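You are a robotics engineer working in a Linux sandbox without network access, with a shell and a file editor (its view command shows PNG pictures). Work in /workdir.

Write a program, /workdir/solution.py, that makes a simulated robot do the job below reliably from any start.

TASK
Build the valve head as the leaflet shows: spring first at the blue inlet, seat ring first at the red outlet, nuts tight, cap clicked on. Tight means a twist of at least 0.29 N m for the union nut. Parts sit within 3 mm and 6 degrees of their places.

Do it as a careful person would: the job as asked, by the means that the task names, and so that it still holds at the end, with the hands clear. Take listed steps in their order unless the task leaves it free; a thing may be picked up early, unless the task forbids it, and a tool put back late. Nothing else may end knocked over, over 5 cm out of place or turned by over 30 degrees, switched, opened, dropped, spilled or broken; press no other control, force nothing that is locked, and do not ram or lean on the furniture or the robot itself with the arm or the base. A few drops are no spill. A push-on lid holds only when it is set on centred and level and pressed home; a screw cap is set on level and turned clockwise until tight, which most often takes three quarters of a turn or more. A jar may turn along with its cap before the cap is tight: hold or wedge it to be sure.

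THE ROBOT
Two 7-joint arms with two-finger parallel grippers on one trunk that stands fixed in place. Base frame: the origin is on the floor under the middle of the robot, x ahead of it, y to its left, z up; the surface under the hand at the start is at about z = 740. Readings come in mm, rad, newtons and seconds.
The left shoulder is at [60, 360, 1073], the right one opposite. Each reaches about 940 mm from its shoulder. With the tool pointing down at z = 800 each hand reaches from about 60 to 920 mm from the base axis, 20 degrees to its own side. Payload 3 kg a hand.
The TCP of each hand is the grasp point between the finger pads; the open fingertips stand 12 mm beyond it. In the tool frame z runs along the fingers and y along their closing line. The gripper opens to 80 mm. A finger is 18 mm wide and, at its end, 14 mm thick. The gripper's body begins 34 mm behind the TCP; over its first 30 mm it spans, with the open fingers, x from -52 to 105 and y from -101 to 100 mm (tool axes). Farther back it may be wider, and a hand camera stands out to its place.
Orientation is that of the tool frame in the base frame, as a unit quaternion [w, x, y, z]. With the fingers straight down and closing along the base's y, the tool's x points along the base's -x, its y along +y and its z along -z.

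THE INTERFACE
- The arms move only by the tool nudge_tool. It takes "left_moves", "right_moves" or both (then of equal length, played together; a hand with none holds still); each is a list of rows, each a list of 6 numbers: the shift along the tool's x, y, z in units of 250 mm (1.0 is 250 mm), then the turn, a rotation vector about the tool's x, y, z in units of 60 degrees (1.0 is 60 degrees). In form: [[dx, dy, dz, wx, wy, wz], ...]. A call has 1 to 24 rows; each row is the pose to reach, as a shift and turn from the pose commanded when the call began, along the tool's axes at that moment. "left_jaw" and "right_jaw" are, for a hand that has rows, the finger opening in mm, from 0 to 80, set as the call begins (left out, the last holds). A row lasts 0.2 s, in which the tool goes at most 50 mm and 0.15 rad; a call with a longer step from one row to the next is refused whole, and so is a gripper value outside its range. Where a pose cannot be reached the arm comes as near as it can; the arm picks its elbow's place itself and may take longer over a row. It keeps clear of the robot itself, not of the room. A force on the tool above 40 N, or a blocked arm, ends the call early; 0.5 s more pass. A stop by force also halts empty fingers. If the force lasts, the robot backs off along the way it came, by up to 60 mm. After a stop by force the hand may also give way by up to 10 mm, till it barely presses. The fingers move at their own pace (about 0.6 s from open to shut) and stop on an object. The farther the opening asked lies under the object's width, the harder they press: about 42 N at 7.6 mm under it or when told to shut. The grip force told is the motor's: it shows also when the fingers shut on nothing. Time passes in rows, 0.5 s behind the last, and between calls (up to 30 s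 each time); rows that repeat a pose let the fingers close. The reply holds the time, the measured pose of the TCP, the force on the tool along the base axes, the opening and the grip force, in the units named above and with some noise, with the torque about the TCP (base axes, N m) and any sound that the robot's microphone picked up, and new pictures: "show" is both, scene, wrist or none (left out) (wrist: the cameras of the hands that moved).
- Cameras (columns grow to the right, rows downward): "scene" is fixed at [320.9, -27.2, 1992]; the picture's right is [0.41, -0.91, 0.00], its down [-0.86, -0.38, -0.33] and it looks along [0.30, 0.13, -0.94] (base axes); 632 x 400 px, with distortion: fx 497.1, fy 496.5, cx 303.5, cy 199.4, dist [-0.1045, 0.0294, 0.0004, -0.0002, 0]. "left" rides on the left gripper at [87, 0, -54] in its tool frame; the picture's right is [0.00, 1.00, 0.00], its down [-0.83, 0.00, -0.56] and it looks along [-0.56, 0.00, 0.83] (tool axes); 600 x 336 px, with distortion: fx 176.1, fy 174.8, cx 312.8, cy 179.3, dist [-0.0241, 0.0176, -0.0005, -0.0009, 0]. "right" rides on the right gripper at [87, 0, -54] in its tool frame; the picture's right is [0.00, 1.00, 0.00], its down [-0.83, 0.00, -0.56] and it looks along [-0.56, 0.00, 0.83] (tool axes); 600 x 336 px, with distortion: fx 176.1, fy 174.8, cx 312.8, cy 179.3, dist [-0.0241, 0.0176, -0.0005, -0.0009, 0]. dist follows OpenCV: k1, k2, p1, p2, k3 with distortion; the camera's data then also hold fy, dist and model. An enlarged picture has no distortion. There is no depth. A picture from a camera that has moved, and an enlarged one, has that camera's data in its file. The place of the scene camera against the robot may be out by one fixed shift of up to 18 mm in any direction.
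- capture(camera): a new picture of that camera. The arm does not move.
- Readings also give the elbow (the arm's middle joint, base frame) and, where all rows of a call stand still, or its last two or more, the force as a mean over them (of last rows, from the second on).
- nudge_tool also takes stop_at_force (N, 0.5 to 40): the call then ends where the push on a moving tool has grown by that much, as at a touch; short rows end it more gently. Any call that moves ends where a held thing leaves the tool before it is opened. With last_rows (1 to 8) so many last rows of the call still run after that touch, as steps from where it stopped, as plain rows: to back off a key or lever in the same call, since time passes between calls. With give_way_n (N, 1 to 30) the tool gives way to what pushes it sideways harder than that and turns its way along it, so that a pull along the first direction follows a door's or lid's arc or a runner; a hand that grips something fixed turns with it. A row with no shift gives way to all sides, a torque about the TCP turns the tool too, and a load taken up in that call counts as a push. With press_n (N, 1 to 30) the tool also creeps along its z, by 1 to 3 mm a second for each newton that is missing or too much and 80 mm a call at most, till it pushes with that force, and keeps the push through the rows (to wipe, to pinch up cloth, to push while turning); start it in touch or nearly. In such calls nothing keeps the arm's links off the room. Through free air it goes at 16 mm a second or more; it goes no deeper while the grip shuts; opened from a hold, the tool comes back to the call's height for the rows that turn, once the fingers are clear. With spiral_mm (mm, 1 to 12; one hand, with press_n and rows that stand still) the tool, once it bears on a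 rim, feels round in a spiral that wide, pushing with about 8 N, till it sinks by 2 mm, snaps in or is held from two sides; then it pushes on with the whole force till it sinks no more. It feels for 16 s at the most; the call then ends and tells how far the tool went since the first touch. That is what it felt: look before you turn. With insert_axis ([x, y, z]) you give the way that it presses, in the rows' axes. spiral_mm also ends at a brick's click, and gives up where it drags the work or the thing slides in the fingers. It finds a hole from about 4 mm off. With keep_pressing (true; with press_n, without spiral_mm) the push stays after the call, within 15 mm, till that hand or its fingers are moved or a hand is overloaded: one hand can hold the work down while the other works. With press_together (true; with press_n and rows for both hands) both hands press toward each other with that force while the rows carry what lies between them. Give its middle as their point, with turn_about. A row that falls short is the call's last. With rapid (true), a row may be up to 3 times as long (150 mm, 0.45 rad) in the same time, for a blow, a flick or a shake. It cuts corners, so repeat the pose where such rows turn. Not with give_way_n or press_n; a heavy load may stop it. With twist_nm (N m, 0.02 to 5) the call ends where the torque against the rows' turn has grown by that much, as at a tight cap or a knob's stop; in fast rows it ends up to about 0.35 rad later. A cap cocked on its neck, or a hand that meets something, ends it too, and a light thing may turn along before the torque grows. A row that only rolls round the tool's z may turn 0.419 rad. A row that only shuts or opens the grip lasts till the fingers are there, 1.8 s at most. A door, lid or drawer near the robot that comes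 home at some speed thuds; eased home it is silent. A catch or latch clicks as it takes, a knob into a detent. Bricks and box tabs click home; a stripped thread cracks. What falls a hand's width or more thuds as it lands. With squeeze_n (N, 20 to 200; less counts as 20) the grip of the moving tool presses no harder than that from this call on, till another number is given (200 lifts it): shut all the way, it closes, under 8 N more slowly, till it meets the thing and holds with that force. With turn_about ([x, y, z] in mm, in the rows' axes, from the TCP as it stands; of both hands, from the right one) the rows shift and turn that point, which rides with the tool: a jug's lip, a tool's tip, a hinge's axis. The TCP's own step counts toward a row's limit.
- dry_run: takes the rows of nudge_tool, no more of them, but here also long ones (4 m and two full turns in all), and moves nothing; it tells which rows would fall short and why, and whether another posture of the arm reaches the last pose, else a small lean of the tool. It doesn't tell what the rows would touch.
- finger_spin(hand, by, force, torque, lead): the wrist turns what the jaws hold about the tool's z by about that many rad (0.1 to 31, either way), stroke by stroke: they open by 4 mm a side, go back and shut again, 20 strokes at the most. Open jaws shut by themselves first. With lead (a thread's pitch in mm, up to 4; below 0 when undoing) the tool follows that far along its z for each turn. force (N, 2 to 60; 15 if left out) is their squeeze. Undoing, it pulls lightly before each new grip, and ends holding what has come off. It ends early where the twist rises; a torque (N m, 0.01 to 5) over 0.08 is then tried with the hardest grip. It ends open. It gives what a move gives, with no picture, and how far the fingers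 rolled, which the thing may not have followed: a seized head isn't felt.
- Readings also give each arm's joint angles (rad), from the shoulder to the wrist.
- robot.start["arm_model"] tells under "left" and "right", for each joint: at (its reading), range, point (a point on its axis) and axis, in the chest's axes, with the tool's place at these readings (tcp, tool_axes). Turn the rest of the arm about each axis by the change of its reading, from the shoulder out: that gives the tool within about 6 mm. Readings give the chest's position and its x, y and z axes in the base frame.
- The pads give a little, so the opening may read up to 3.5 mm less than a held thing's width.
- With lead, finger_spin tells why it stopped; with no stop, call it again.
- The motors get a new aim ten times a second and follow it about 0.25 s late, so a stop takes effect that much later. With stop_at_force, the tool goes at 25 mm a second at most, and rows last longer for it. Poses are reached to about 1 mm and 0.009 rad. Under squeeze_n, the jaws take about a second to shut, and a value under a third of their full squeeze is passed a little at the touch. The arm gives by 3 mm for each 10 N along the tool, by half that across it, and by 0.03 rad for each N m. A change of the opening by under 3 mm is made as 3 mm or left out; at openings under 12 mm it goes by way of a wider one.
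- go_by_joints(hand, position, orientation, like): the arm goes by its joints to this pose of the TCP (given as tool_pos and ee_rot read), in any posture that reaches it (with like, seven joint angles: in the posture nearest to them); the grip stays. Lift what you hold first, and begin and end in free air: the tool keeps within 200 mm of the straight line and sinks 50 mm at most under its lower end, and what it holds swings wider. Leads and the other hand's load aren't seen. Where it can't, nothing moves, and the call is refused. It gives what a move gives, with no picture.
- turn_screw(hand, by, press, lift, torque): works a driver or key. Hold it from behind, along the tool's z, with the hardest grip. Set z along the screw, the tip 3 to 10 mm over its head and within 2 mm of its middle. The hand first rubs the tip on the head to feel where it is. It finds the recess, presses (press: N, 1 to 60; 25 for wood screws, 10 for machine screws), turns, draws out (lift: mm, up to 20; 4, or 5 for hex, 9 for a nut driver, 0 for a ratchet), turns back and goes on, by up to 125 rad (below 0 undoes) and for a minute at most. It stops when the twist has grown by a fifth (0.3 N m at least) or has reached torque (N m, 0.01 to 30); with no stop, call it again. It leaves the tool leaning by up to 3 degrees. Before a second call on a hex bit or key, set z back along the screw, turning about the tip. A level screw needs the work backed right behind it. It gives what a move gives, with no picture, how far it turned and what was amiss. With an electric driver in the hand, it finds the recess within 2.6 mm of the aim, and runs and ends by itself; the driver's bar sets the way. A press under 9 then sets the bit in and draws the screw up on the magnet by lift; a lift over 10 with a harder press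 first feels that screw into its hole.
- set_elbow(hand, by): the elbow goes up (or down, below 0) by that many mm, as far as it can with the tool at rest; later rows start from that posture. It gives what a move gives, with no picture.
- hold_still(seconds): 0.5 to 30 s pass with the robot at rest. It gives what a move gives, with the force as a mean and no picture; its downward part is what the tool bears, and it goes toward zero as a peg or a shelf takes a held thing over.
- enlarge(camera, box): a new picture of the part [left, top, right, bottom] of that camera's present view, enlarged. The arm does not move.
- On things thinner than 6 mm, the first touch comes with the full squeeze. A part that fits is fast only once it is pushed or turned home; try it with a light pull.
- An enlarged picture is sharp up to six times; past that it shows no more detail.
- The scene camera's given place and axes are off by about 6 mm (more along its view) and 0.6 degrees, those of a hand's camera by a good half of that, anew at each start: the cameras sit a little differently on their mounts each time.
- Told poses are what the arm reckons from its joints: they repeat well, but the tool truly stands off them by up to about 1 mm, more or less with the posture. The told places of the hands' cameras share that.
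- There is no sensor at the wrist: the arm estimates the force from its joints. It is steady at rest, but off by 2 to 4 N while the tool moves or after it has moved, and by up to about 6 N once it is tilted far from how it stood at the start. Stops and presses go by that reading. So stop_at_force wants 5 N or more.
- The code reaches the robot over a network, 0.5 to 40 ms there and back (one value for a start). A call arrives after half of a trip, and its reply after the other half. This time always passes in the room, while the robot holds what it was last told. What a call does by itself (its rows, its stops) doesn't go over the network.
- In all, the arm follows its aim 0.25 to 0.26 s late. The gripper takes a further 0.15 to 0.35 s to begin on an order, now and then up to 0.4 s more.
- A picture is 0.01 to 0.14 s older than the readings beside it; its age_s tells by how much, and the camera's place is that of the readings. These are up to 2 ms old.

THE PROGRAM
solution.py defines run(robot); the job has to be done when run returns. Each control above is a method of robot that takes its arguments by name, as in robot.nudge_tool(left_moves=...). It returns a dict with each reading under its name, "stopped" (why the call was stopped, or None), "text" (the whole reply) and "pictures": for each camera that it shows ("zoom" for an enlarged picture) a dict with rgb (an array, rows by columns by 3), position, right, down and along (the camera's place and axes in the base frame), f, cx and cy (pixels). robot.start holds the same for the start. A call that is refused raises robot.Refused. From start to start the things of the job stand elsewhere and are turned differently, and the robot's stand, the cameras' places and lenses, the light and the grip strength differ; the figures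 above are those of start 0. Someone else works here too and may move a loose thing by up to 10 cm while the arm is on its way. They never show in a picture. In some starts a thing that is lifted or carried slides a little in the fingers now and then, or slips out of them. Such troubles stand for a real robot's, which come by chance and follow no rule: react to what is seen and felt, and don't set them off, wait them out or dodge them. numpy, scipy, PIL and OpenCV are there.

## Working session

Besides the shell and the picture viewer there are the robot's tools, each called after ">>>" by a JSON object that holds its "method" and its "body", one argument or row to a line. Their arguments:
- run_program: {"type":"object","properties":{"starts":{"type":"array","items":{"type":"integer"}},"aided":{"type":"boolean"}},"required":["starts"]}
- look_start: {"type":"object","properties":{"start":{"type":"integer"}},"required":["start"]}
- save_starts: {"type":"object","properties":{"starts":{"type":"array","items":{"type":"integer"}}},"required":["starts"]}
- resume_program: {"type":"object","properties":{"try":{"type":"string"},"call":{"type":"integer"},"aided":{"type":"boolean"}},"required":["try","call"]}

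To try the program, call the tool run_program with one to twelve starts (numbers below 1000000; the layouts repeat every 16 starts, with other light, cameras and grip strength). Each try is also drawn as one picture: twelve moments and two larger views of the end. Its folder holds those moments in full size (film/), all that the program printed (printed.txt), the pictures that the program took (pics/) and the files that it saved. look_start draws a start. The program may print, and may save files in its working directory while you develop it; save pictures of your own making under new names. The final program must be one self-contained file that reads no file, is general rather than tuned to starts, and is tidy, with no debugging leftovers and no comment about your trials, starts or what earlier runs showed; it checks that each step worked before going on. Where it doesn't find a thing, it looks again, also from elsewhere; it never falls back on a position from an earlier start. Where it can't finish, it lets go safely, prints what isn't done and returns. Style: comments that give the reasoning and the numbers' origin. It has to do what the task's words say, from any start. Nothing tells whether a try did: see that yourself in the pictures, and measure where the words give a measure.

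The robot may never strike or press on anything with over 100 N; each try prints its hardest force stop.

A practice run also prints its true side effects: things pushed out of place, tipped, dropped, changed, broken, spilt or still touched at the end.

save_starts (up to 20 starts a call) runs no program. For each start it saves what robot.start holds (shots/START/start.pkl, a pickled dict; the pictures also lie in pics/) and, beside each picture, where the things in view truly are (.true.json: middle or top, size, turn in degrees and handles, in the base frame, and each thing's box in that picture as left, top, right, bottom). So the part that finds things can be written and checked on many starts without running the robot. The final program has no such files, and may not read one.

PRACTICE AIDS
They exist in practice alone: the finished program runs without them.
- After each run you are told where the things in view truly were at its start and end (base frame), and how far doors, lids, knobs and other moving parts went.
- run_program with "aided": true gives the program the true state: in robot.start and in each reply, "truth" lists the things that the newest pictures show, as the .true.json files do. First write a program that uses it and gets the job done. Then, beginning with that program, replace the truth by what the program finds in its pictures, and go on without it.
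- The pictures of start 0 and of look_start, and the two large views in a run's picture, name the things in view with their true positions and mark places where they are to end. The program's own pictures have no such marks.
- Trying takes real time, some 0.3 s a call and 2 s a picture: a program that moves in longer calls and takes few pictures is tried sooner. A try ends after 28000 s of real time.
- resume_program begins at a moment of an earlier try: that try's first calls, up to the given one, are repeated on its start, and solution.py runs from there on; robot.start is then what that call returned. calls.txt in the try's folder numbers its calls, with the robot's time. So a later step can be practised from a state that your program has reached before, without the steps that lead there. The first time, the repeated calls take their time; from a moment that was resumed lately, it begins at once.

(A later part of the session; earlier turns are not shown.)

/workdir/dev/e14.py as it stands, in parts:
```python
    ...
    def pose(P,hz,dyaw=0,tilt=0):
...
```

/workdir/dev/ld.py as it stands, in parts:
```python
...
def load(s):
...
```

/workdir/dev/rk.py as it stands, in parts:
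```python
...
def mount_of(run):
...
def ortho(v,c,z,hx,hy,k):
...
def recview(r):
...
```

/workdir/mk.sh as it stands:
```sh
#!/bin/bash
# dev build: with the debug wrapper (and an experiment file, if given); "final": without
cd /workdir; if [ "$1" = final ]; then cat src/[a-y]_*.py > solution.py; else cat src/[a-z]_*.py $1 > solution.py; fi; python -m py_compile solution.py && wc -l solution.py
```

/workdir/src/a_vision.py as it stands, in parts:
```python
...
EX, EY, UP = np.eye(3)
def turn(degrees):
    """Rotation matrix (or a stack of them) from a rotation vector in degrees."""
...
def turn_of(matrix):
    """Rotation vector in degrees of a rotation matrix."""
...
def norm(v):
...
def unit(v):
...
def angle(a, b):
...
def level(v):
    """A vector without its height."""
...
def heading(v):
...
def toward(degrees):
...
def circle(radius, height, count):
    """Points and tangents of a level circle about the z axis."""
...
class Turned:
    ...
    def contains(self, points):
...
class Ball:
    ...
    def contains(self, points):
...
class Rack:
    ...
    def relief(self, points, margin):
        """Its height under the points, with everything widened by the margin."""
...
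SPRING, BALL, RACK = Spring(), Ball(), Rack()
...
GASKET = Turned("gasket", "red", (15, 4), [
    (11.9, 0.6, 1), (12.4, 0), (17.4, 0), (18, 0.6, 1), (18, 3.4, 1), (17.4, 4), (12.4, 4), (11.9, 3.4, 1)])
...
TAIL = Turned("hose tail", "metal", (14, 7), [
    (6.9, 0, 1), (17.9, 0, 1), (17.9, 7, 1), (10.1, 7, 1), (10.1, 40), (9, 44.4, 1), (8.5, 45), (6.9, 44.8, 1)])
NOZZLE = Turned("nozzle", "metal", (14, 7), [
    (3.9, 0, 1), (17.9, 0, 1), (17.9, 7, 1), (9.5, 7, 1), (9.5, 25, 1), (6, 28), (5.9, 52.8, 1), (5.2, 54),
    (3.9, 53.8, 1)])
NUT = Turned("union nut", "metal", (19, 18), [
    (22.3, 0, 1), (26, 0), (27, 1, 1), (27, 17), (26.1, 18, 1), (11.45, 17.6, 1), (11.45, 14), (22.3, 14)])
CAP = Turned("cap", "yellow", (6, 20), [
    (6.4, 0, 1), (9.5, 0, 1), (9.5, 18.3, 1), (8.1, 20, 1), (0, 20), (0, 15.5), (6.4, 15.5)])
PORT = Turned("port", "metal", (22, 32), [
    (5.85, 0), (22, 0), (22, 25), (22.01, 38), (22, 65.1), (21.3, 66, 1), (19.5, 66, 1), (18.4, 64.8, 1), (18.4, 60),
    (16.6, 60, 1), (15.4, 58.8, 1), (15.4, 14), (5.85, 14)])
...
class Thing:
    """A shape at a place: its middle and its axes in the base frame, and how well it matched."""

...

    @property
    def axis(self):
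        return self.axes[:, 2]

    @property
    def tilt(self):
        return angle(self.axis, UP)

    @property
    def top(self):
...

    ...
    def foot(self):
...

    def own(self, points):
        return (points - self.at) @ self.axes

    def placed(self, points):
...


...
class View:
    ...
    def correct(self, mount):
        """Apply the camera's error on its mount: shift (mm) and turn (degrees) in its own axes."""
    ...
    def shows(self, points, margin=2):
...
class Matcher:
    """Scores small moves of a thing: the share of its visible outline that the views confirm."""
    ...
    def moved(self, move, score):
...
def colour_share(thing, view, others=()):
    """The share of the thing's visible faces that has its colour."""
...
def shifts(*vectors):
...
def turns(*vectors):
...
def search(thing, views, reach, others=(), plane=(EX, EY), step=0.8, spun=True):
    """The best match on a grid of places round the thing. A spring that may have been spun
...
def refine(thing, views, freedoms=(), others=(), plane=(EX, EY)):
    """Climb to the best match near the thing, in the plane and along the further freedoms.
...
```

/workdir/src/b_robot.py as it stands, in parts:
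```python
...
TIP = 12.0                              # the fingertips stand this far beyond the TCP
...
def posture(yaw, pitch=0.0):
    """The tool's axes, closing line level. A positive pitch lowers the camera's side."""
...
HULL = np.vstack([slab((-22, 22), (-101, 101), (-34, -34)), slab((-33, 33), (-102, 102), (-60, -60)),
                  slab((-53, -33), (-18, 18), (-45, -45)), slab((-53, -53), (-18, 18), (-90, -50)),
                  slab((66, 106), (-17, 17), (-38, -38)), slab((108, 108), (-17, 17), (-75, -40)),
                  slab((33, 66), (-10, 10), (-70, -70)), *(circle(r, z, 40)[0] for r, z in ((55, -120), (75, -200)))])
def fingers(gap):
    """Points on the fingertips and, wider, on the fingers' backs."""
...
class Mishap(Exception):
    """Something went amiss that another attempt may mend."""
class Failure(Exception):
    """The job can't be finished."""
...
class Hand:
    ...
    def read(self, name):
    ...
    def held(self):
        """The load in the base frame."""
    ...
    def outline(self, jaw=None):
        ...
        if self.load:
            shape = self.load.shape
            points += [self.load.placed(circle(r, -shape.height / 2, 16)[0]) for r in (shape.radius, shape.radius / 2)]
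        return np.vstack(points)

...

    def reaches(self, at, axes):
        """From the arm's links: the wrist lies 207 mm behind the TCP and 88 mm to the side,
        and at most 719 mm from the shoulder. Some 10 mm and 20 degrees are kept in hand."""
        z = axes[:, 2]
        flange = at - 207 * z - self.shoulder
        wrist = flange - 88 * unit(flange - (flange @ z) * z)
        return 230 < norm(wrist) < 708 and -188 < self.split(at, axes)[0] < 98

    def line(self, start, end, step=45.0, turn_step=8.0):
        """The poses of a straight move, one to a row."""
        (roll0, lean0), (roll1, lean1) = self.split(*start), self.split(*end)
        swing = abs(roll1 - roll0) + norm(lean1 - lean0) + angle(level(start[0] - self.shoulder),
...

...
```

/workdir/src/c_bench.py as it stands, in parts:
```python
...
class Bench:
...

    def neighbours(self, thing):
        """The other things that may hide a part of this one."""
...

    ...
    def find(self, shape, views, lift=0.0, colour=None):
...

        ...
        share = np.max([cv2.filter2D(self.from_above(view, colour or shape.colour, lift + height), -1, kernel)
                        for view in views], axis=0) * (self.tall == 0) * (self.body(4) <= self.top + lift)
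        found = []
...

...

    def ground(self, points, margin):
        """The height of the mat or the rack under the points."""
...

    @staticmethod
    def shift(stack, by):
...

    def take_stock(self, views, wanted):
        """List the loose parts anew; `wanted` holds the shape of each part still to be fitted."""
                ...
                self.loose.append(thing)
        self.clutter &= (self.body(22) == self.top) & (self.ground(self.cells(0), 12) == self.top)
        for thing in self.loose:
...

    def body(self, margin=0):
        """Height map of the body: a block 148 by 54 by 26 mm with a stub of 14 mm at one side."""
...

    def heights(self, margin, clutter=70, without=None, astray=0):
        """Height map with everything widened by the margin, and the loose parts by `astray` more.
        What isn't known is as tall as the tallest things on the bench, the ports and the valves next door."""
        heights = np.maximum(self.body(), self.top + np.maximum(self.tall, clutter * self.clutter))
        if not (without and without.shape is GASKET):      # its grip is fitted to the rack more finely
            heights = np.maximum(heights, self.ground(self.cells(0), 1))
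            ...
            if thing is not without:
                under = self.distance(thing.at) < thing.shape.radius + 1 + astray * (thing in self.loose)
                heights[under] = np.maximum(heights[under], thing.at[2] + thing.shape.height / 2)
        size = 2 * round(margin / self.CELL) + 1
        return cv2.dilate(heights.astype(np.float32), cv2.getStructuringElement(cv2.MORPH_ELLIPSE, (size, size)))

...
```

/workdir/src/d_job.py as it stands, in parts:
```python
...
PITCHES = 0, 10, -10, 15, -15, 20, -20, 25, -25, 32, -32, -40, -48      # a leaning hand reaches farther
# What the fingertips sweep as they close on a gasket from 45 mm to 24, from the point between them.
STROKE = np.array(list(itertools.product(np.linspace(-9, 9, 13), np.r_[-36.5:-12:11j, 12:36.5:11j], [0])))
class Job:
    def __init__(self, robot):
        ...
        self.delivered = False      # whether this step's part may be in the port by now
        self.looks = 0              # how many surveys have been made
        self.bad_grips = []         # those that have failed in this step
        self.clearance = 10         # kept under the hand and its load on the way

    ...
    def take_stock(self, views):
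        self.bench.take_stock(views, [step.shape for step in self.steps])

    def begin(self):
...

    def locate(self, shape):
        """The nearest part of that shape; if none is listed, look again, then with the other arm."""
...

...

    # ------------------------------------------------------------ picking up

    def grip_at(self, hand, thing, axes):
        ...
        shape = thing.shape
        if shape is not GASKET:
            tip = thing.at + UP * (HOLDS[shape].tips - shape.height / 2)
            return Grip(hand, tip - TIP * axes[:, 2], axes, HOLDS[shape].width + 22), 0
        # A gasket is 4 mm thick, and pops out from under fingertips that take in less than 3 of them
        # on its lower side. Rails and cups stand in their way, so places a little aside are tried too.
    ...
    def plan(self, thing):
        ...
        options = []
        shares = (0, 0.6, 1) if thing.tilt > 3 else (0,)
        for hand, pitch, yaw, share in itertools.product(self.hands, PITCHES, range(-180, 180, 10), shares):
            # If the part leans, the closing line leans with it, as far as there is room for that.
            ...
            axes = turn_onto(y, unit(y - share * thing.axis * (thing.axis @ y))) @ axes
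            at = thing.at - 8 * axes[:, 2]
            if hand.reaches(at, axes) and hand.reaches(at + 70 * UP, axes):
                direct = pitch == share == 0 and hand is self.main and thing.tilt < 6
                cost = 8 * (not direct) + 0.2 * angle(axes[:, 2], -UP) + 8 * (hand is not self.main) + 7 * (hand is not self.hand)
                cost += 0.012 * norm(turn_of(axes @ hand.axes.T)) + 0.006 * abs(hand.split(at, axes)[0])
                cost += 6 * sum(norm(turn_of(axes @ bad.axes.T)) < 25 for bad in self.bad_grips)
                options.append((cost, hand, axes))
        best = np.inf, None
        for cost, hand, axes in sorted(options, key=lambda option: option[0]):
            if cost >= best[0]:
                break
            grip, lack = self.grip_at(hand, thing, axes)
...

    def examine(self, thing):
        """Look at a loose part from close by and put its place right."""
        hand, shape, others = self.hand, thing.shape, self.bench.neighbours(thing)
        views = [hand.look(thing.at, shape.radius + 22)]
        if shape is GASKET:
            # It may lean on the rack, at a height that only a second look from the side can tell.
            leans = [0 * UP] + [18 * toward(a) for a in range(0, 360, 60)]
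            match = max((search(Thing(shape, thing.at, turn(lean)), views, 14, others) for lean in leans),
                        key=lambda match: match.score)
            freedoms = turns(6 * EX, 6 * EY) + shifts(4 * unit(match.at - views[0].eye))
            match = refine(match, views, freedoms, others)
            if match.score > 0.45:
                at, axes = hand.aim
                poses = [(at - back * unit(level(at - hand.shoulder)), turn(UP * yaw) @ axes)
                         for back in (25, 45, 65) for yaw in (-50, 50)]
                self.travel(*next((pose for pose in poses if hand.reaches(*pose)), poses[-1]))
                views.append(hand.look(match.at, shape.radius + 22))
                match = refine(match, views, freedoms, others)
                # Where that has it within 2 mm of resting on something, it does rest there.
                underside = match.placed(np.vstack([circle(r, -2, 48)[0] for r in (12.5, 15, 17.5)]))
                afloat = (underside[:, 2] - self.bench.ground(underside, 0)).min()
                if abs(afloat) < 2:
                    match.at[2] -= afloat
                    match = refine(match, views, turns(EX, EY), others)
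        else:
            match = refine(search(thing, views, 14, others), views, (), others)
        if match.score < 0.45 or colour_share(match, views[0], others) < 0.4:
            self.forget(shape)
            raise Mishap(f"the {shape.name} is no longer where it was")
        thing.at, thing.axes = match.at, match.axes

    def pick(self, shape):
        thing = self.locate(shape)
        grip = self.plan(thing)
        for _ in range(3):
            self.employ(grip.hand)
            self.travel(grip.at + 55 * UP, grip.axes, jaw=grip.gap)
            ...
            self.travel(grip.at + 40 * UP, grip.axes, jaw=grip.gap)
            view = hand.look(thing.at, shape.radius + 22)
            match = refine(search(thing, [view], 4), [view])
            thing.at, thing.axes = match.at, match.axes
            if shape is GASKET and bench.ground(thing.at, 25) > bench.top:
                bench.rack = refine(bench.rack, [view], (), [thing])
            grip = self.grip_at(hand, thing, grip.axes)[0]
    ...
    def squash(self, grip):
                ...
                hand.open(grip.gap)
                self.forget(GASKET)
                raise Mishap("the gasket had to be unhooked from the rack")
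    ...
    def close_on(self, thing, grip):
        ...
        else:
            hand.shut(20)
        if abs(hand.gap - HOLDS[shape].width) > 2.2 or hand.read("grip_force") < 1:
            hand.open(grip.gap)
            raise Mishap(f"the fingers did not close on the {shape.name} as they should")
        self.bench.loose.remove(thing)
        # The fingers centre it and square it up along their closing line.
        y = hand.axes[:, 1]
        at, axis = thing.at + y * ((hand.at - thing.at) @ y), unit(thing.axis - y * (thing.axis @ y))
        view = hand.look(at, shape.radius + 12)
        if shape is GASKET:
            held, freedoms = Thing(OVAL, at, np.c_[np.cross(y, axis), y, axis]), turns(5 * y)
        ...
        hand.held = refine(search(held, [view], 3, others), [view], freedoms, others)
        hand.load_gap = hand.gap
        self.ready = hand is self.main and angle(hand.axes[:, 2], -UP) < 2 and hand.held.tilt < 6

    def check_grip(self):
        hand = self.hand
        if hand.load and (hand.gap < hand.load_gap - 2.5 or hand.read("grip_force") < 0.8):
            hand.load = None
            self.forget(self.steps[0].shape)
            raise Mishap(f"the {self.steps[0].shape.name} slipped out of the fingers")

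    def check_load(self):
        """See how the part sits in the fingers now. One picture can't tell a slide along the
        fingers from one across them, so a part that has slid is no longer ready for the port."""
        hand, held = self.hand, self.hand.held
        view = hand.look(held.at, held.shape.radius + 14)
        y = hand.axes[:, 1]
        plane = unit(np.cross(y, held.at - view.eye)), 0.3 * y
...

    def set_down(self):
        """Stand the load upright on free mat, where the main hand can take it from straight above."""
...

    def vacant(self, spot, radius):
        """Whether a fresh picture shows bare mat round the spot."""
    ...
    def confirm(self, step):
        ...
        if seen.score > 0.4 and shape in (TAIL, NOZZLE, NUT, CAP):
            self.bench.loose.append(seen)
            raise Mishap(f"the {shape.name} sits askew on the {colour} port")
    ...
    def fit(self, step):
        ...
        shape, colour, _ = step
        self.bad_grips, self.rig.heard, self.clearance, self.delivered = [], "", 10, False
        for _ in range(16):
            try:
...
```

View /tmp/t.jpg

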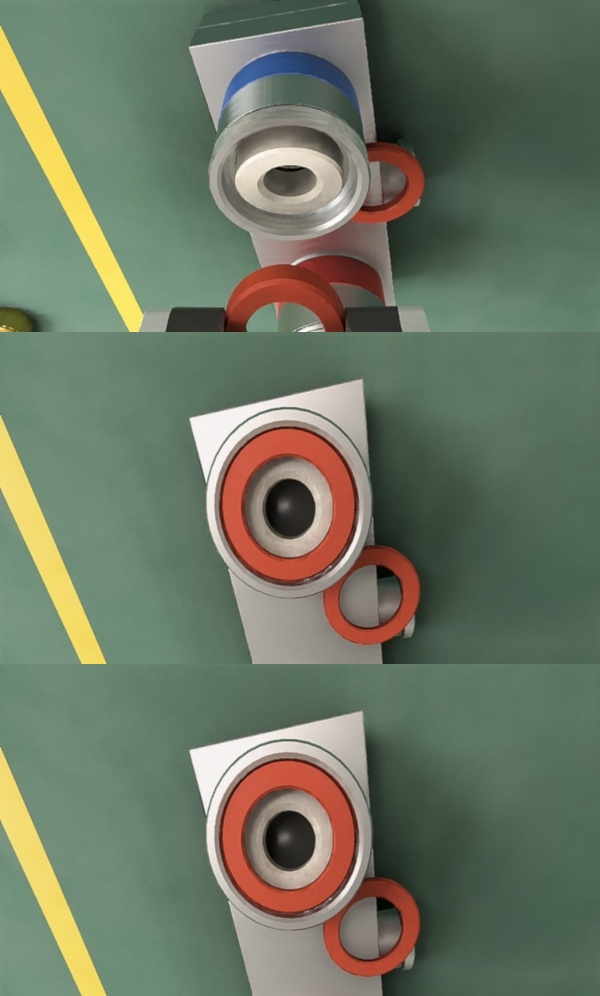

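```bash
cd /workdir; cat > /tmp/m.py <<'E'
exec(open('/workdir/dev/rk.py').read())
R=pickle.load(open('runs/031_start5/rec.pkl','rb'))
idx=[i for i,r in enumerate(R) if r['ctx'] in('calibrate',)][-7:]
V=[recview(R[i]) for i in idx]+[recview(R[105]),recview(R[107])]
m=mount_of('031_start5')
for v in V: v.correct(m)
c=np.array([520,-30])
rows=[]
for z in (766,767,768,769):
    ims=[ortho(v,(490,-33),z,22,40,6) for v in V]
    ok=[(i.sum(2)>0).mean() for i in ims]
    g=[cv2.Canny(i,40,90).astype(float) for i,o in zip(ims,ok) if o>0.5]
    rows.append(np.clip(np.mean(g,0)*3,0,255))
cv2.imwrite('/tmp/t.jpg',np.vstack([np.hstack(rows[:2]),np.hstack(rows[2:])]))
print(len(g))
E
python /tmp/m.py
```

```text
9[ WARN:0@0.608] global loadsave.cpp:1063 imwrite_ Unsupported depth image for selected encoder is fallbacked to CV_8U.
```

View /tmp/t.jpg

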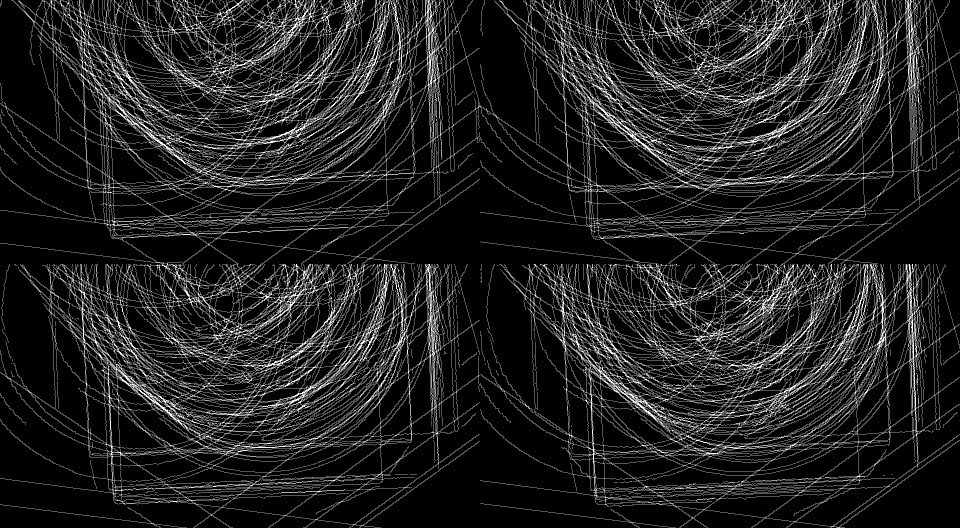

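```bash
cd /workdir; cp -r src src_v3; cat > dev/x5.py <<'E'


def run(robot):
    print([ (np.degrees(j['range']).round().tolist()) for j in robot.start['arm_model']['left']['joints']] if 'joints' in robot.start['arm_model']['left'] else str(robot.start['arm_model']['left'])[:900])
    j=Job(robot); h=j.hands[0]; j.use(h)
    for x,y in ((480,100),(620,-50),(620,250),(760,100)):
        for pitch in (-48,25):
            out=[]
            for yaw in range(-180,180,30):
                at=np.array([x,y,757.0]); ax=posture(yaw+heading(at-h.shoulder),pitch)
                poses=h.line(h.aim,(at,ax),150,25)[:24]
                a,A=h.aim
                rows=[np.r_[(p-a)@A/250,turn_of(A.T@r)/60].tolist() for p,r in poses]
                t=robot.dry_run(left_moves=rows)['text']
                if yaw==0 and x==480: print(t[:200])
                ok='short' not in t or 'no row' in t.lower()
                out.append(f"{yaw}:{'Y' if ok else 'n'}{'Y' if h.reaches(at,ax) else 'n'}")
                if not ok and h.reaches(at,ax): dbg(x,y,pitch,yaw,t[:300])
            print(x,y,pitch,' '.join(out))
E
./mk.sh dev/x5.py
```

```text
1631 solution.py
```

>>> {"method": "run_program", "body": {
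  "starts": [5],
  "aided": true
}}

```text
start 5: the program ran to its end; ended at 9 s after 100 calls; force stops 0; side effects: none; picture: runs/032_start5/film.png
truly, at the start (base frame, mm): valve head body middle [555.0, -24.0, 773.0], turned 3.0 degrees; valve spring middle [601.0, 164.0, 750.0], turned -54.0 degrees; valve ball middle [446.0, 29.0, 751.0], turned 71.0 degrees; seat ring middle [512.0, 86.0, 746.0], turned -95.0 degrees; red gasket middle [737.0, 112.0, 756.0], turned -90.0 degrees; seat ring middle [634.0, 284.0, 746.0], turned -102.0 degrees; valve ball middle [802.0, 96.0, 751.0], turned 47.0 degrees; valve spring middle [571.0, 297.0, 750.0], turned 77.0 degrees; red gasket middle [723.0, 52.0, 755.0], turned -91.0 degrees; barbed hose tail middle [756.0, 225.0, 762.0], turned 159.0 degrees; filling nozzle middle [744.0, 306.0, 767.0], turned -110.0 degrees; union nut middle [557.0, 414.0, 749.0], turned -90.0 degrees; union nut middle [672.0, 420.0, 749.0], turned -90.0 degrees; nozzle cap middle [725.0, 436.0, 750.0], turned -95.0 degrees; coil nut middle [567.0, -207.0, 746.0], turned -90.0 degrees; coil nut middle [642.0, -207.0, 746.0], turned -90.0 degrees
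truly, at the end (base frame, mm): valve head body middle [555.0, -24.0, 773.0], turned 3.0 degrees; valve spring middle [601.0, 164.0, 750.0], turned -54.0 degrees; valve ball middle [446.0, 29.0, 751.0], turned 71.0 degrees; seat ring middle [512.0, 86.0, 746.0], turned -95.0 degrees; red gasket middle [737.0, 112.0, 756.0], turned -90.0 degrees; seat ring middle [634.0, 284.0, 746.0], turned -102.0 degrees; valve ball middle [802.0, 96.0, 751.0], turned 47.0 degrees; valve spring middle [571.0, 297.0, 750.0], turned 77.0 degrees; red gasket middle [723.0, 52.0, 755.0], turned -91.0 degrees; barbed hose tail middle [756.0, 225.0, 762.0], turned 159.0 degrees; filling nozzle middle [744.0, 306.0, 767.0], turned -110.0 degrees; union nut middle [557.0, 414.0, 749.0], turned -90.0 degrees; union nut middle [672.0, 420.0, 749.0], turned -90.0 degrees; nozzle cap middle [725.0, 436.0, 750.0], turned -95.0 degrees; coil nut middle [567.0, -207.0, 746.0], turned -90.0 degrees; blue valve middle [692.0, -367.0, 773.0], turned -90.0 degrees
{'at': [0.04835, -0.31695, 0.08552, 2.62096, 0.03543, 0.83741, 0.10542], 'range': [[-2.86234, 2.86234], [-1.72788, 1.72788], [-2.86234, 2.86234], [0.10472, 3.03687], [-2.86234, 2.86234], [-0.57596, 3.12414], [-3.64774, 2.07694]], 'point': [[60.0, 360.0, 0.0], [60.0, 360.0, 0.0], [-38.4, 364.8, 300.3], [39.3, 353.9, 325.9], [377.4, 315.1, 129.9], [377.4, 315.1, 129.9], [464.9, 305.8, 22.8]], 'axis': [[0.0, 0.0, -1.0], [0.0484, 0.9988, 0.0], [0.3113, -0.0151, -0.9502], [0.1293, 0.9912, 0.0266], [-0.7383, 0.0783, 0.6699], [0.1057, 0.9944, 0.0003], [0.0007, -0.0004, 1.0]], 'slides': [False, False, False, False, False, False, False], 'tcp': [464.8, 305.9, -77.2], 'tool_axes': [[-1.0, 0.0004, 0.0007], [0.0004, 1.0, 0.0004], [-0.0007, 0.0004, -1.0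]]}
every row is in reach
480 100 -48 -180:YY -150:YY -120:YY -90:YY -60:YY -30:YY 0:YY 30:YY 60:YY 90:YY 120:Yn 150:Yn
every row is in reach
480 100 25 -180:nY -150:nY -120:YY -90:YY -60:YY -30:YY 0:YY 30:YY 60:YY 90:YY 120:Yn 150:nn
620 -50 -48 -180:YY -150:YY -120:YY -90:YY -60:Yn -30:nn 0:nn 30:nn 60:Yn 90:YY 120:Yn 150:nn
620 -50 25 -180:nY -150:nY -120:YY -90:YY -60:YY -30:YY 0:YY 30:YY 60:YY 90:YY 120:Yn 150:nn
620 250 -48 -180:nY -150:YY -120:YY -90:YY -60:YY -30:YY 0:YY 30:YY 60:YY 90:YY 120:Yn 150:Yn
620 250 25 -180:nY -150:YY -120:YY -90:YY -60:YY -30:YY 0:YY 30:YY 60:YY 90:YY 120:Yn 150:nn
760 100 -48 -180:YY -150:YY -120:YY -90:YY -60:nn -30:nn 0:nn 30:nn 60:nn 90:YY 120:Yn 150:Yn
760 100 25 -180:nn -150:nn -120:Yn -90:YY -60:YY -30:YY 0:YY 30:YY 60:YY 90:YY 120:Yn 150:nn
```

```bash
cd /workdir; grep -v "^    mv" runs/032_start5/log.txt | grep -v PRINT | cut -c1-330
```

```text
  TILTED ('red gasket', (723.0, 52.0, 755.0)) 26
480 100 25 -180 left hand would fall short: row 9, 10 (row 9: joint 2, 7 at its end (1 is at the shoulder); short by 4.0 mm and 0.663 rad; another posture of the arm reaches the last pose)
480 100 25 -150 left hand would fall short: row 9 (row 9: joint 2, 7 at its end (1 is at the shoulder); short by 5.0 mm and 0.768 rad; another posture of the arm reaches the last pose)
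620 -50 25 -180 left hand would fall short: row 9, 10 (row 9: joint 2, 7 at its end (1 is at the shoulder); short by 6.0 mm and 0.925 rad; another posture of the arm reaches the last pose)
620 -50 25 -150 left hand would fall short: row 9 (row 9: joint 7 at its end (1 is at the shoulder); short by 8.0 mm and 1.169 rad; another posture of the arm reaches the last pose)
620 250 -48 -180 left hand would fall short: row 11 (row 11: joint 6 at its end (1 is at the shoulder); short by 6.0 mm and 0.75 rad; another posture of the arm reaches the last pose)
620 250 25 -180 left hand would fall short: row 10 (row 10: joint 2, 7 at its end (1 is at the shoulder); short by 3.0 mm and 0.419 rad; another posture of the arm reaches the last pose)
```

```bash
cd /workdir; cat > /tmp/e.py <<'E'
def edit(path):
    global S, P
    P=path; S=open(path).read()
def sub(a,b):
    global S
    assert S.count(a)==1,(S.count(a),a)
    S=S.replace(a,b); open(P,'w').write(S)
def cut(a,b,new):
    global S
    assert S.count(a)==1,(S.count(a),a)
    i=S.index(a); j=S.index(b,i); S=S[:i]+new+S[j:]; open(P,'w').write(S)
E
cp /tmp/e.py dev/e.py; cat > /tmp/p.py <<'E'
exec(open('/workdir/dev/e.py').read())
edit('src/a_vision.py')
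sub('''    def own(self, points):
        return (points - self.at) @ self.axes
''','''    @property
    def extent(self):
        """How far it reaches from its middle: sideways, and up or down."""
        radius, half, sine, cosine = self.shape.radius, self.shape.height / 2, norm(level(self.axis)), abs(self.axis[2])
        return max(radius, radius * cosine + half * sine), half * cosine + radius * sine * (self.shape is not BALL)

    def own(self, points):
        return (points - self.at) @ self.axes
''')
S=open(P).read()
open(P,'w').write(S+'''

def lies(shape):
    """Orientations in which a part may have come to lie, close enough together to start a search from.
    The flanged parts lie with their tips down by 15 degrees; only the nut and the cap can lie upside down."""
    if shape is BALL:
        return [np.eye(3)]
    tilts = {0: 1, 20: 6, 45: 10, 70: 14}
    tilts.update({104: 30} if shape in (TAIL, NOZZLE) else {90: 24, 180: 1} if shape in (NUT, CAP) else {90: 24})
    return [turn(tilt * toward(360 * n / count)) for tilt, count in tilts.items() for n in range(count)]
''')

edit('src/b_robot.py')
cut('''    def reaches(self, at, axes):''','''    def line(''','''    def reaches(self, at, axes):
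        """From the arm's links: the wrist lies 207 mm behind the TCP and 88 mm to the side,
        and at most 719 mm from the shoulder. Some 10 mm and 20 degrees are kept in hand, and
        more where the fingers point back at the robot: then the last joints nearly line up."""
        z = axes[:, 2]
        flange = at - 207 * z - self.shoulder
        wrist = flange - 88 * unit(flange - (flange @ z) * z)
        back = max(z @ unit(level(self.shoulder - at)), 0)
        return 230 < norm(wrist) < 708 and -188 + 150 * back < self.split(at, axes)[0] < 98

''')
sub('''            shape = self.load.shape
            points += [self.load.placed(circle(r, -shape.height / 2, 16)[0]) for r in (shape.radius, shape.radius / 2)]
''','''            radius, half = self.load.shape.radius, self.load.shape.height / 2
            points += [self.load.placed(circle(r, z, 16)[0]) for r in (radius, radius / 2) for z in (-half, half)]
''')

edit('src/c_bench.py')
sub('''(self.tall == 0) * (self.body(4) <= self.top + lift)''','''(self.tall == 0) * (self.body(self.cells(0), 4) == 0)''')
cut('''    def ground(self, points, margin):''','''    @staticmethod''','''    def body(self, points, margin):
        """Its height under the points, with everything widened by the margin: a block of 148 by
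        54 by 28 mm, the two ports, and a stub at the left of the way from inlet to outlet."""
        if not self.stacks:
            return 0 * points[..., 0]
        blue, red = (stack[0].at for stack in self.stacks.values())
        along = unit(level(red - blue))
        u, v = abs((points - (blue + red) / 2) @ along), (points - blue) @ np.cross(UP, along)
        block = (u < 74 + margin) & (abs(v) < 27 + margin) | (u < 13 + margin) & (abs(v - 27) < 14 + margin)
        return np.maximum(28 * block, PORT.height * (np.hypot(u - 46, v) < PORT.radius + margin))

    def ground(self, points, margin):
        """The height of the mat, the rack or the body under the points."""
        rack = RACK.relief(self.rack.own(points), margin) if self.rack else 0
        return self.top + np.maximum(rack, self.body(points, margin))

    def stands(self, thing):
        """Whether it stands upright on the mat, as far as pictures tell."""
        return thing.tilt < 8 and abs(thing.foot[2] - self.top) < 2.5

    def fits_in(self, thing):
        """Whether a part could be there: not in the ground, and not where another one is."""
        points = thing.placed(thing.shape.outline(300 * UP)[0])
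        others = self.neighbours(thing)
        sunk = points[:, 2] < np.minimum(self.ground(points, -2), self.top + 28) - 3
        for other in others:
            sunk |= other.shape.contains(other.own(points))
        return sunk.mean() < 0.1 and all(norm(other.at - thing.at) > 12 for other in others)

    def identify(self, shape, near, reach, views):
        """A part within reach of that place, however it lies and on whatever; None if there is none.

        Every orientation is sought in each view at the heights of the mat, the block and the ports.
        A single view hardly tells the height, so each find is then slid along its ray till all agree."""
        found = []
        for view, axes, lift in itertools.product(views, lies(shape), (4, 30, 60)):
            guess = Thing(shape, near, axes)
            guess.at[2] = self.top + lift + guess.extent[1]
            if lift == 4 or self.distance(near)[self.body(self.cells(0), 0) > 0].min() < reach + 20:
                guess = search(guess, [view], reach, step=2.0, spun=False)
                ray = (view.eye - guess.at) / (view.eye - guess.at)[2]
                moves = np.array(shifts(*np.outer(np.arange(-16, 17), ray)))
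                matcher = Matcher(guess, views)
                scores = matcher.scores(moves, 1.4)
                found.append(matcher.moved(moves[scores.argmax()], scores.max()))
        matches = []
        for guess in [thing for thing in sorted(found, key=lambda thing: -thing.score) if self.fits_in(thing)][:8]:
            others = self.neighbours(guess)
            for size in (1, 0.5):
                freedoms = shifts(1.5 * size * UP) + turns(*8 * size * guess.axes.T[:2]) * (shape is not BALL)
                guess = refine(search(guess, views, 3, others), views, freedoms, others)
            if self.fits_in(guess) and np.median([colour_share(guess, view, others) for view in views]) > 0.25:
                matches.append(guess)
        return max((thing for thing in matches if thing.score > 0.4), key=lambda thing: thing.score, default=None)

    def strays(self):
        """The places of small things on the mat that aren't listed."""
        labels, count = ndimage.label(morph(self.clutter & (self.tall == 0), cv2.MORPH_OPEN, (3, 3)))
        blobs = [self.cells(0)[labels == label] for label in range(1, count + 1)]
        return [blob.mean(0) for blob in blobs if len(blob) > 15 and np.ptp(blob, axis=0).max() < 80]

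''')
sub('''self.clutter &= (self.body(22) == self.top) & (self.ground(self.cells(0), 12) == self.top)''',
    '''self.clutter &= (self.body(self.cells(0), 22) == 0) & (self.ground(self.cells(0), 12) == self.top)''')
cut('''    def body(self, margin=0):''','''    def heights(''','')
sub('''        heights = np.maximum(self.body(), self.top + np.maximum(self.tall, clutter * self.clutter))
''','''        heights = self.top + np.max([self.body(self.cells(0), 0), self.tall, clutter * self.clutter], axis=0)
''')
sub('''                under = self.distance(thing.at) < thing.shape.radius + 1 + astray * (thing in self.loose)
                heights[under] = np.maximum(heights[under], thing.at[2] + thing.shape.height / 2)
''','''                under = self.distance(thing.at) < thing.extent[0] + 1 + astray * (thing in self.loose)
                heights[under] = np.maximum(heights[under], thing.at[2] + thing.extent[1])
''')

edit('src/d_job.py')
sub('''        self.looks = 0              # how many surveys have been made
''','''        self.looks = 0              # how many surveys and hunts have been made
        self.trails = {}            # by shape: where a part was last seen before it went missing
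        self.mistaken = []          # what a survey has shown in this step that wasn't there
''')
sub('''        self.bench.take_stock(views, [step.shape for step in self.steps])
''','''        self.bench.take_stock(views, [step.shape for step in self.steps], self.mistaken)
''')
cut('''    def locate(self, shape):''','''    # ------------------------------------------------------------ picking up''','''    def hunt(self, shape, near, reach):
        """Look at a place from three sides for a part that may have fallen over, or onto something."""
        hand, target = self.hand, level(near) + UP * (self.bench.top + 20)
        self.looks += 1
        bearing = heading(target - hand.shoulder) + 25 * (self.looks % 3 - 1)
        poses = [(posture(bearing + yaw), 150 + 1.5 * reach, slant)
                 for yaw, slant in ((60, 25), (0, 2), (-60, 25), (0, 42), (-30, 42), (30, 42))]
        poses = [pose for pose in poses if hand.reaches(viewpoint(target, *pose), pose[0])][:3]
        views = [self.view(target, *pose, reach + 30) for pose in poses]
        thing = self.bench.identify(shape, target, reach, views) if len(views) > 1 else None
        if thing:
            upright = Thing(shape, level(thing.at) + UP * (self.bench.top + shape.height / 2))
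            self.bench.note(upright if self.bench.stands(thing) else thing)
        return thing

    def locate(self, shape):
        """The nearest part of that shape. If none is listed, survey the bench again, then hunt where
        one went missing, round the body and at what else lies about; then the same with the other arm."""
        bench = self.bench
        for hand in (None, self.main, *self.hands[::-1], *self.hands[::-1]):
            if hand:
                self.employ(hand)
                self.take_stock(self.survey())
                middle = np.mean([stack[0].at for stack in bench.stacks.values()], axis=0)
                trail = self.trails.get(shape, middle)
                strays = sorted(bench.strays(), key=lambda at: norm(at - trail))[:3]
                for near, reach in ((trail, 50), (middle, 80), *((at, 24) for at in strays)):
                    if bench.listed(shape) or self.hunt(shape, near, reach):
                        break
            if bench.listed(shape):
                return min(bench.listed(shape), key=lambda thing: norm(thing.at - self.hand.at))
        raise Failure(f"no {shape.name} is to be seen")

    def forget(self, shape, at):
        """A part has gone missing there: strike all of its shape off the list, so that they are sought anew."""
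        self.trails[shape] = at
        self.bench.loose = [thing for thing in self.bench.loose if thing.shape is not shape]

''')
sub('''        if shape is not GASKET:
            tip = thing.at + UP * (HOLDS[shape].tips - shape.height / 2)
            return Grip(hand, tip - TIP * axes[:, 2], axes, HOLDS[shape].width + 22), 0
''','''        if shape is not GASKET or thing.tilt > 50:
            gap = 2 * shape.radius + 9 if shape is GASKET else HOLDS[shape].width + 22
            if thing.tilt < 50:
                return Grip(hand, thing.foot + HOLDS[shape].tips * thing.axis - TIP * axes[:, 2], axes, gap), 0
            # One that has fallen over is taken round its middle (the nozzle where it is still
            # thick), or as little higher as keeps the fingertips off the ground.
            at = thing.foot + min(shape.height / 2, 23) * thing.axis
            swept = at + np.vstack([fingers(gap), fingers(HOLDS[shape].width)]) @ axes.T
            rise = max((self.bench.ground(swept, 3) - swept[:, 2]).max() + 1.5, 0)
            return Grip(hand, at + rise * UP, axes, gap), 3 * max(rise - 7, 0) ** 2
''')
sub('''        shares = (0, 0.6, 1) if thing.tilt > 3 else (0,)
''','''        shares = (1,) if thing.tilt > 50 else (0, 0.6, 1) if thing.tilt > 3 else (0,)
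''')
sub('''            at = thing.at - 8 * axes[:, 2]
            if hand.reaches(at, axes) and hand.reaches(at + 70 * UP, axes):
                direct = pitch == share == 0 and hand is self.main and thing.tilt < 6
                cost = 8 * (not direct) + 0.2 * angle(axes[:, 2], -UP) + 8 * (hand is not self.main) + 7 * (hand is not self.hand)
                cost += 0.012 * norm(turn_of(axes @ hand.axes.T)) + 0.006 * abs(hand.split(at, axes)[0])
                cost += 6 * sum(norm(turn_of(axes @ bad.axes.T)) < 25 for bad in self.bad_grips)
''','''            at = thing.at - 8 * axes[:, 2]
            if hand.reaches(at, axes) and hand.reaches(at + 70 * UP, axes) and abs(axes[2, 1]) < 0.6:
                direct = pitch == share == 0 and hand is self.main and thing.tilt < 6
                cost = 8 * (not direct) + 8 * (hand is not self.main) + 7 * (hand is not self.hand)
                cost += 0.2 * angle(axes[:, 2], -UP) + 0.012 * norm(turn_of(axes @ hand.axes.T))
                cost += 0.006 * abs(hand.split(at, axes)[0])
                cost += 6 * sum(norm(turn_of(axes @ bad.axes.T)) < 25 for bad in self.bad_grips)
                # The tilt that is left when the hand has leant as far as it can to stand the part up.
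                left = min(angle(posture(0, lean) @ axes.T @ thing.axis, UP) for lean in (*LEANS, 0))
                cost += 0.7 * max(left - 24, 0)
''')
sub('''# What the fingertips sweep''','''LEANS = -48, 25         # the farthest pitches at which the hand can bring its fingertips to the mat
# What the fingertips sweep''')
cut('''    def examine(self, thing):''','''    def pick(self, shape):''','''    def examine(self, thing):
        """Look at a loose part from close by and put its place right."""
        hand, bench, shape, others = self.hand, self.bench, thing.shape, self.bench.neighbours(thing)
        views = [hand.look(thing.at, thing.extent[0] + 22)]
        if shape is not GASKET and bench.stands(thing):
            match = refine(search(thing, views, 14, others), views, (), others)
        else:
            # It may lean on something, at a height that only a second look from the side can tell.
            guesses = [thing] + [Thing(shape, thing.at, axes) for axes in lies(shape)[:7] if shape is GASKET]
            match = max((search(guess, views, 14, others) for guess in guesses), key=lambda match: match.score)
            leans = turns(*6 * match.axes.T[:2]) * (shape is not BALL)
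            freedoms = leans + shifts(4 * unit(match.at - views[0].eye))
            match = refine(match, views, freedoms, others)
            if match.score > 0.4:
                at, axes = hand.aim
                poses = [(at - back * unit(level(at - hand.shoulder)), turn(UP * yaw) @ axes)
                         for back in (25, 45, 65) for yaw in (-50, 50)]
                self.travel(*next((pose for pose in poses if hand.reaches(*pose)), poses[-1]))
                views.append(hand.look(match.at, match.extent[0] + 22))
                match = refine(match, views, freedoms, others)
            if shape is GASKET:
                # Where that has it within 2 mm of resting on something, it does rest there.
                underside = match.placed(np.vstack([circle(r, -2, 48)[0] for r in (12.5, 15, 17.5)]))
                afloat = (underside[:, 2] - bench.ground(underside, 0)).min()
                if abs(afloat) < 2:
                    match.at[2] -= afloat
                    match = refine(match, views, turns(EX, EY), others)
        if match.score < (0.45 if thing.tilt < 50 else 0.35) or colour_share(match, views[0], others) < 0.25:
            bench.loose.remove(thing)
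            if not self.hunt(shape, thing.at, 24):
                self.forget(shape, thing.at)
                self.mistaken.append(thing)
            raise Mishap(f"the {shape.name} is not where and as it was thought to be")
        thing.at, thing.axes = match.at, match.axes

''')
sub('''            view = hand.look(thing.at, shape.radius + 22)
            match = refine(search(thing, [view], 4), [view])
            thing.at, thing.axes = match.at, match.axes
            if shape is GASKET and bench.ground(thing.at, 25) > bench.top:
''','''            view, others = hand.look(thing.at, thing.extent[0] + 22), bench.neighbours(thing)
            match = refine(search(thing, [view], 4, others), [view], (), others)
            thing.at, thing.axes = match.at, match.axes
            if shape is GASKET and bench.rack and RACK.relief(bench.rack.own(thing.at), 25) > 0:
''')
sub('''            self.forget(shape)
            raise Mishap(f"the fingers met''','''            self.forget(shape, thing.at)
            raise Mishap(f"the fingers met''')
sub('''self.forget(GASKET)''','''self.forget(GASKET, hand.at)''')
sub('''        view = hand.look(at, shape.radius + 12)
        if shape is GASKET:''','''        view = hand.look(at, thing.extent[0] + 12)
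        if shape is GASKET:''')
sub('''        hand.load_gap = hand.gap
        self.ready = hand is self.main and angle(hand.axes[:, 2], -UP) < 2 and hand.held.tilt < 6
''','''        hand.load_gap = hand.gap
        self.ready = (hand is self.main and angle(hand.axes[:, 2], -UP) < 2 and hand.held.tilt < 6
                      and (shape is GASKET or self.bench.stands(thing)))
''')
cut('''    def check_grip(self):''','''    def check_load(self):''','''    def check_grip(self):
        """Notice a part that has slipped out. Close to its port, it may well have fallen in."""
        hand = self.hand
        if hand.load and (hand.gap < hand.load_gap - 2.5 or hand.read("grip_force") < 0.8):
            step, hand.load = self.steps[0], None
            self.forget(step.shape, hand.at)
            self.delivered = norm(level(hand.at - self.due(step).at)) < 50
            raise Mishap(f"the {step.shape.name} slipped out of the fingers")

''')
sub('''        view = hand.look(held.at, held.shape.radius + 14)
''','''        view = hand.look(held.at, held.extent[0] + 14)
''')
cut('''    def set_down(self):''','''    def vacant(self''','''    def rise(self, axes):
        """How high the TCP is when the load rests on the mat, or the fingertips are just off it."""
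        load = self.hand.load
        lowest = Thing(load.shape, axes @ load.at, axes @ load.axes)
        return max(lowest.extent[1] - lowest.at[2], 1.2 - (fingers(60) @ axes[2]).min())

    def set_down(self):
        """Stand the load upright on free mat, where the main hand can take it from straight above.

        One that had fallen over is turned up as far as the hand can lean, and tips the last 35
        degrees by itself. If that isn't enough, it is laid where the hand can lean both ways."""
        hand, bench, shape = self.hand, self.bench, self.steps[0].shape
        self.travel(hand.aim[0] + 15 * UP, hand.aim[1])
        self.check_load()
        tilts = {pitch: angle(posture(0, pitch) @ hand.load.axis, UP) for pitch in range(-52, 36)
                 if self.rise(posture(0, pitch)) + (HULL @ posture(0, pitch)[2]).min() > 1.5}
        upright = min(tilts.values()) < 35
        pitch = min(tilts, key=lambda pitch: abs(tilts[pitch] - 95 * (not upright)))
        room = ndimage.distance_transform_edt((bench.heights(0) <= bench.top + 1) & ~bench.edge) * bench.CELL
        ports = np.mean([stack[0].at for stack in bench.stacks.values()], axis=0)
        # Nearer is better, but not at the cost of room for the fingers and, by the ports, the hand.
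        costs = (bench.distance(hand.at) + 6 * np.maximum(55 - room, 0) + 6 * np.maximum(140 - bench.distance(ports), 0)
                 + 1e4 * ((bench.distance(self.main.shoulder) > 740) | (room < 30)))
        heights, outline = bench.heights(8, 0), np.vstack([HULL, fingers(60)])
        yaws = sorted(range(-180, 180, 10), key=lambda yaw: -toward(yaw + 90) @ hand.axes[:, 1])
        for _ in range(150):
            spot = np.r_[bench.places.reshape(-1, 2)[costs.argmin()], bench.top]
            costs[bench.distance(spot) < 20] = np.inf
            for yaw in yaws:
                axes = posture(yaw, pitch)
                at = spot - level(axes @ hand.load.at) + self.rise(axes) * UP
                poses = [(at, axes)] + [(spot + 17 * UP, posture(yaw, lean)) for lean in LEANS if not upright]
                if all(hand.reaches(*pose) and bench.overlap(heights, *pose, outline) < 1 for pose in poses):
                    self.travel(at + 40 * UP, axes)
                    if not self.vacant(spot, hand.held.extent[0] + 12):
                        costs[bench.distance(spot) < 60] = np.inf
                        break
                    hand.feel(at + 6 * UP, step=5)
                    hand.feel(at - 0.3 * UP, step=3, force=6)
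                    self.check_grip()
                    laid = Thing(shape, hand.held.at, hand.held.axes)
                    self.release()
                    bench.note(Thing(shape, level(laid.foot) + UP * (bench.top + shape.height / 2)) if upright else laid)
                    return
        raise Mishap("there is no free place on the mat")

''')
sub('''        hand.shut(20)
        hand.feel(cap.top + UP * (TIP - 3), step=2, force=6)
        at = hand.at
        for depth in (7, 10, 13):
            if "snap" not in self.rig.heard:
                hand.move(at - UP * depth, step=1.5, trust=0)
''','''        hand.open(0)
        hand.feel(cap.top + UP * (TIP - 3), step=2, force=6)
        at = hand.at
        for depth in (7, 10, 13):
            hand.move(at - UP * depth, step=1.5, trust=0)
            if "snap" in self.rig.heard:
                break
''')
sub('''        self.forget(shape)
        raise Mishap(f"the {shape.name} is not in the''','''        self.forget(shape, port.top)
        raise Mishap(f"the {shape.name} is not in the''')
sub('''        self.bad_grips, self.rig.heard, self.clearance, self.delivered = [], "", 10, False
        for _ in range(16):''','''        self.bad_grips, self.mistaken, self.rig.heard, self.clearance, self.delivered = [], [], "", 10, False
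        for _ in range(24):''')
sub('''            self.bench.loose.append(seen)''','''            self.bench.note(seen)''')

edit('src/c_bench.py')
sub('''    def neighbours(self, thing):''','''    def listed(self, shape):
        return [thing for thing in self.loose if thing.shape is shape]

    def note(self, thing):
        """List a loose part; it is no longer something unknown on the mat."""
        self.loose.append(thing)
        self.clutter &= self.distance(thing.at) > thing.extent[0] + 10

    def neighbours(self, thing):''')
cut('''    def take_stock(self''','''    def heights(''','''    def take_stock(self, views, wanted, mistaken):
        """List the loose parts anew; `wanted` holds the shape of each part still to be fitted."""
        if not self.rack:
            self.find_rack(views)
        self.clutter &= (self.body(self.cells(0), 22) == 0) & (self.ground(self.cells(0), 12) == self.top)
        # The gaskets lie on a rack, 6 to 14 mm up. Where shapes compete for a place, the larger
        # has an advantage: the hole of a nut may pass for a ball, but not the other way round.
        found = [thing for shape in set(wanted) for lift in ((11, 0) if shape is GASKET else (0,))
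                 for thing in self.find(shape, views, lift) if thing.score > 0.4
                 and not any(other.shape is shape and norm(other.at - thing.at) < 8 for other in mistaken)]
        found.sort(key=lambda thing: -thing.score - 0.01 * max(thing.shape.radius, 18))
        found += [thing for thing in self.loose if not any(view.shows(thing.at, 30) for view in views)]
        self.loose = []
        for thing in found:
            if len(self.listed(thing.shape)) < wanted.count(thing.shape) and all(
                    norm(level(thing.at - other.at)) > 0.8 * (thing.shape.radius + other.shape.radius)
                    for other in self.loose):
                self.note(thing)

''')
E
python /tmp/p.py && ./mk.sh; grep -n "forget(" src/d_job.py
```

```text
1742 solution.py
239:    def forget(self, shape, at):
338:                self.forget(shape, thing.at)
370:            self.forget(shape, thing.at)
389:                self.forget(GASKET, hand.at)
424:            self.forget(step.shape, hand.at)
691:        self.forget(shape, port.top)
```

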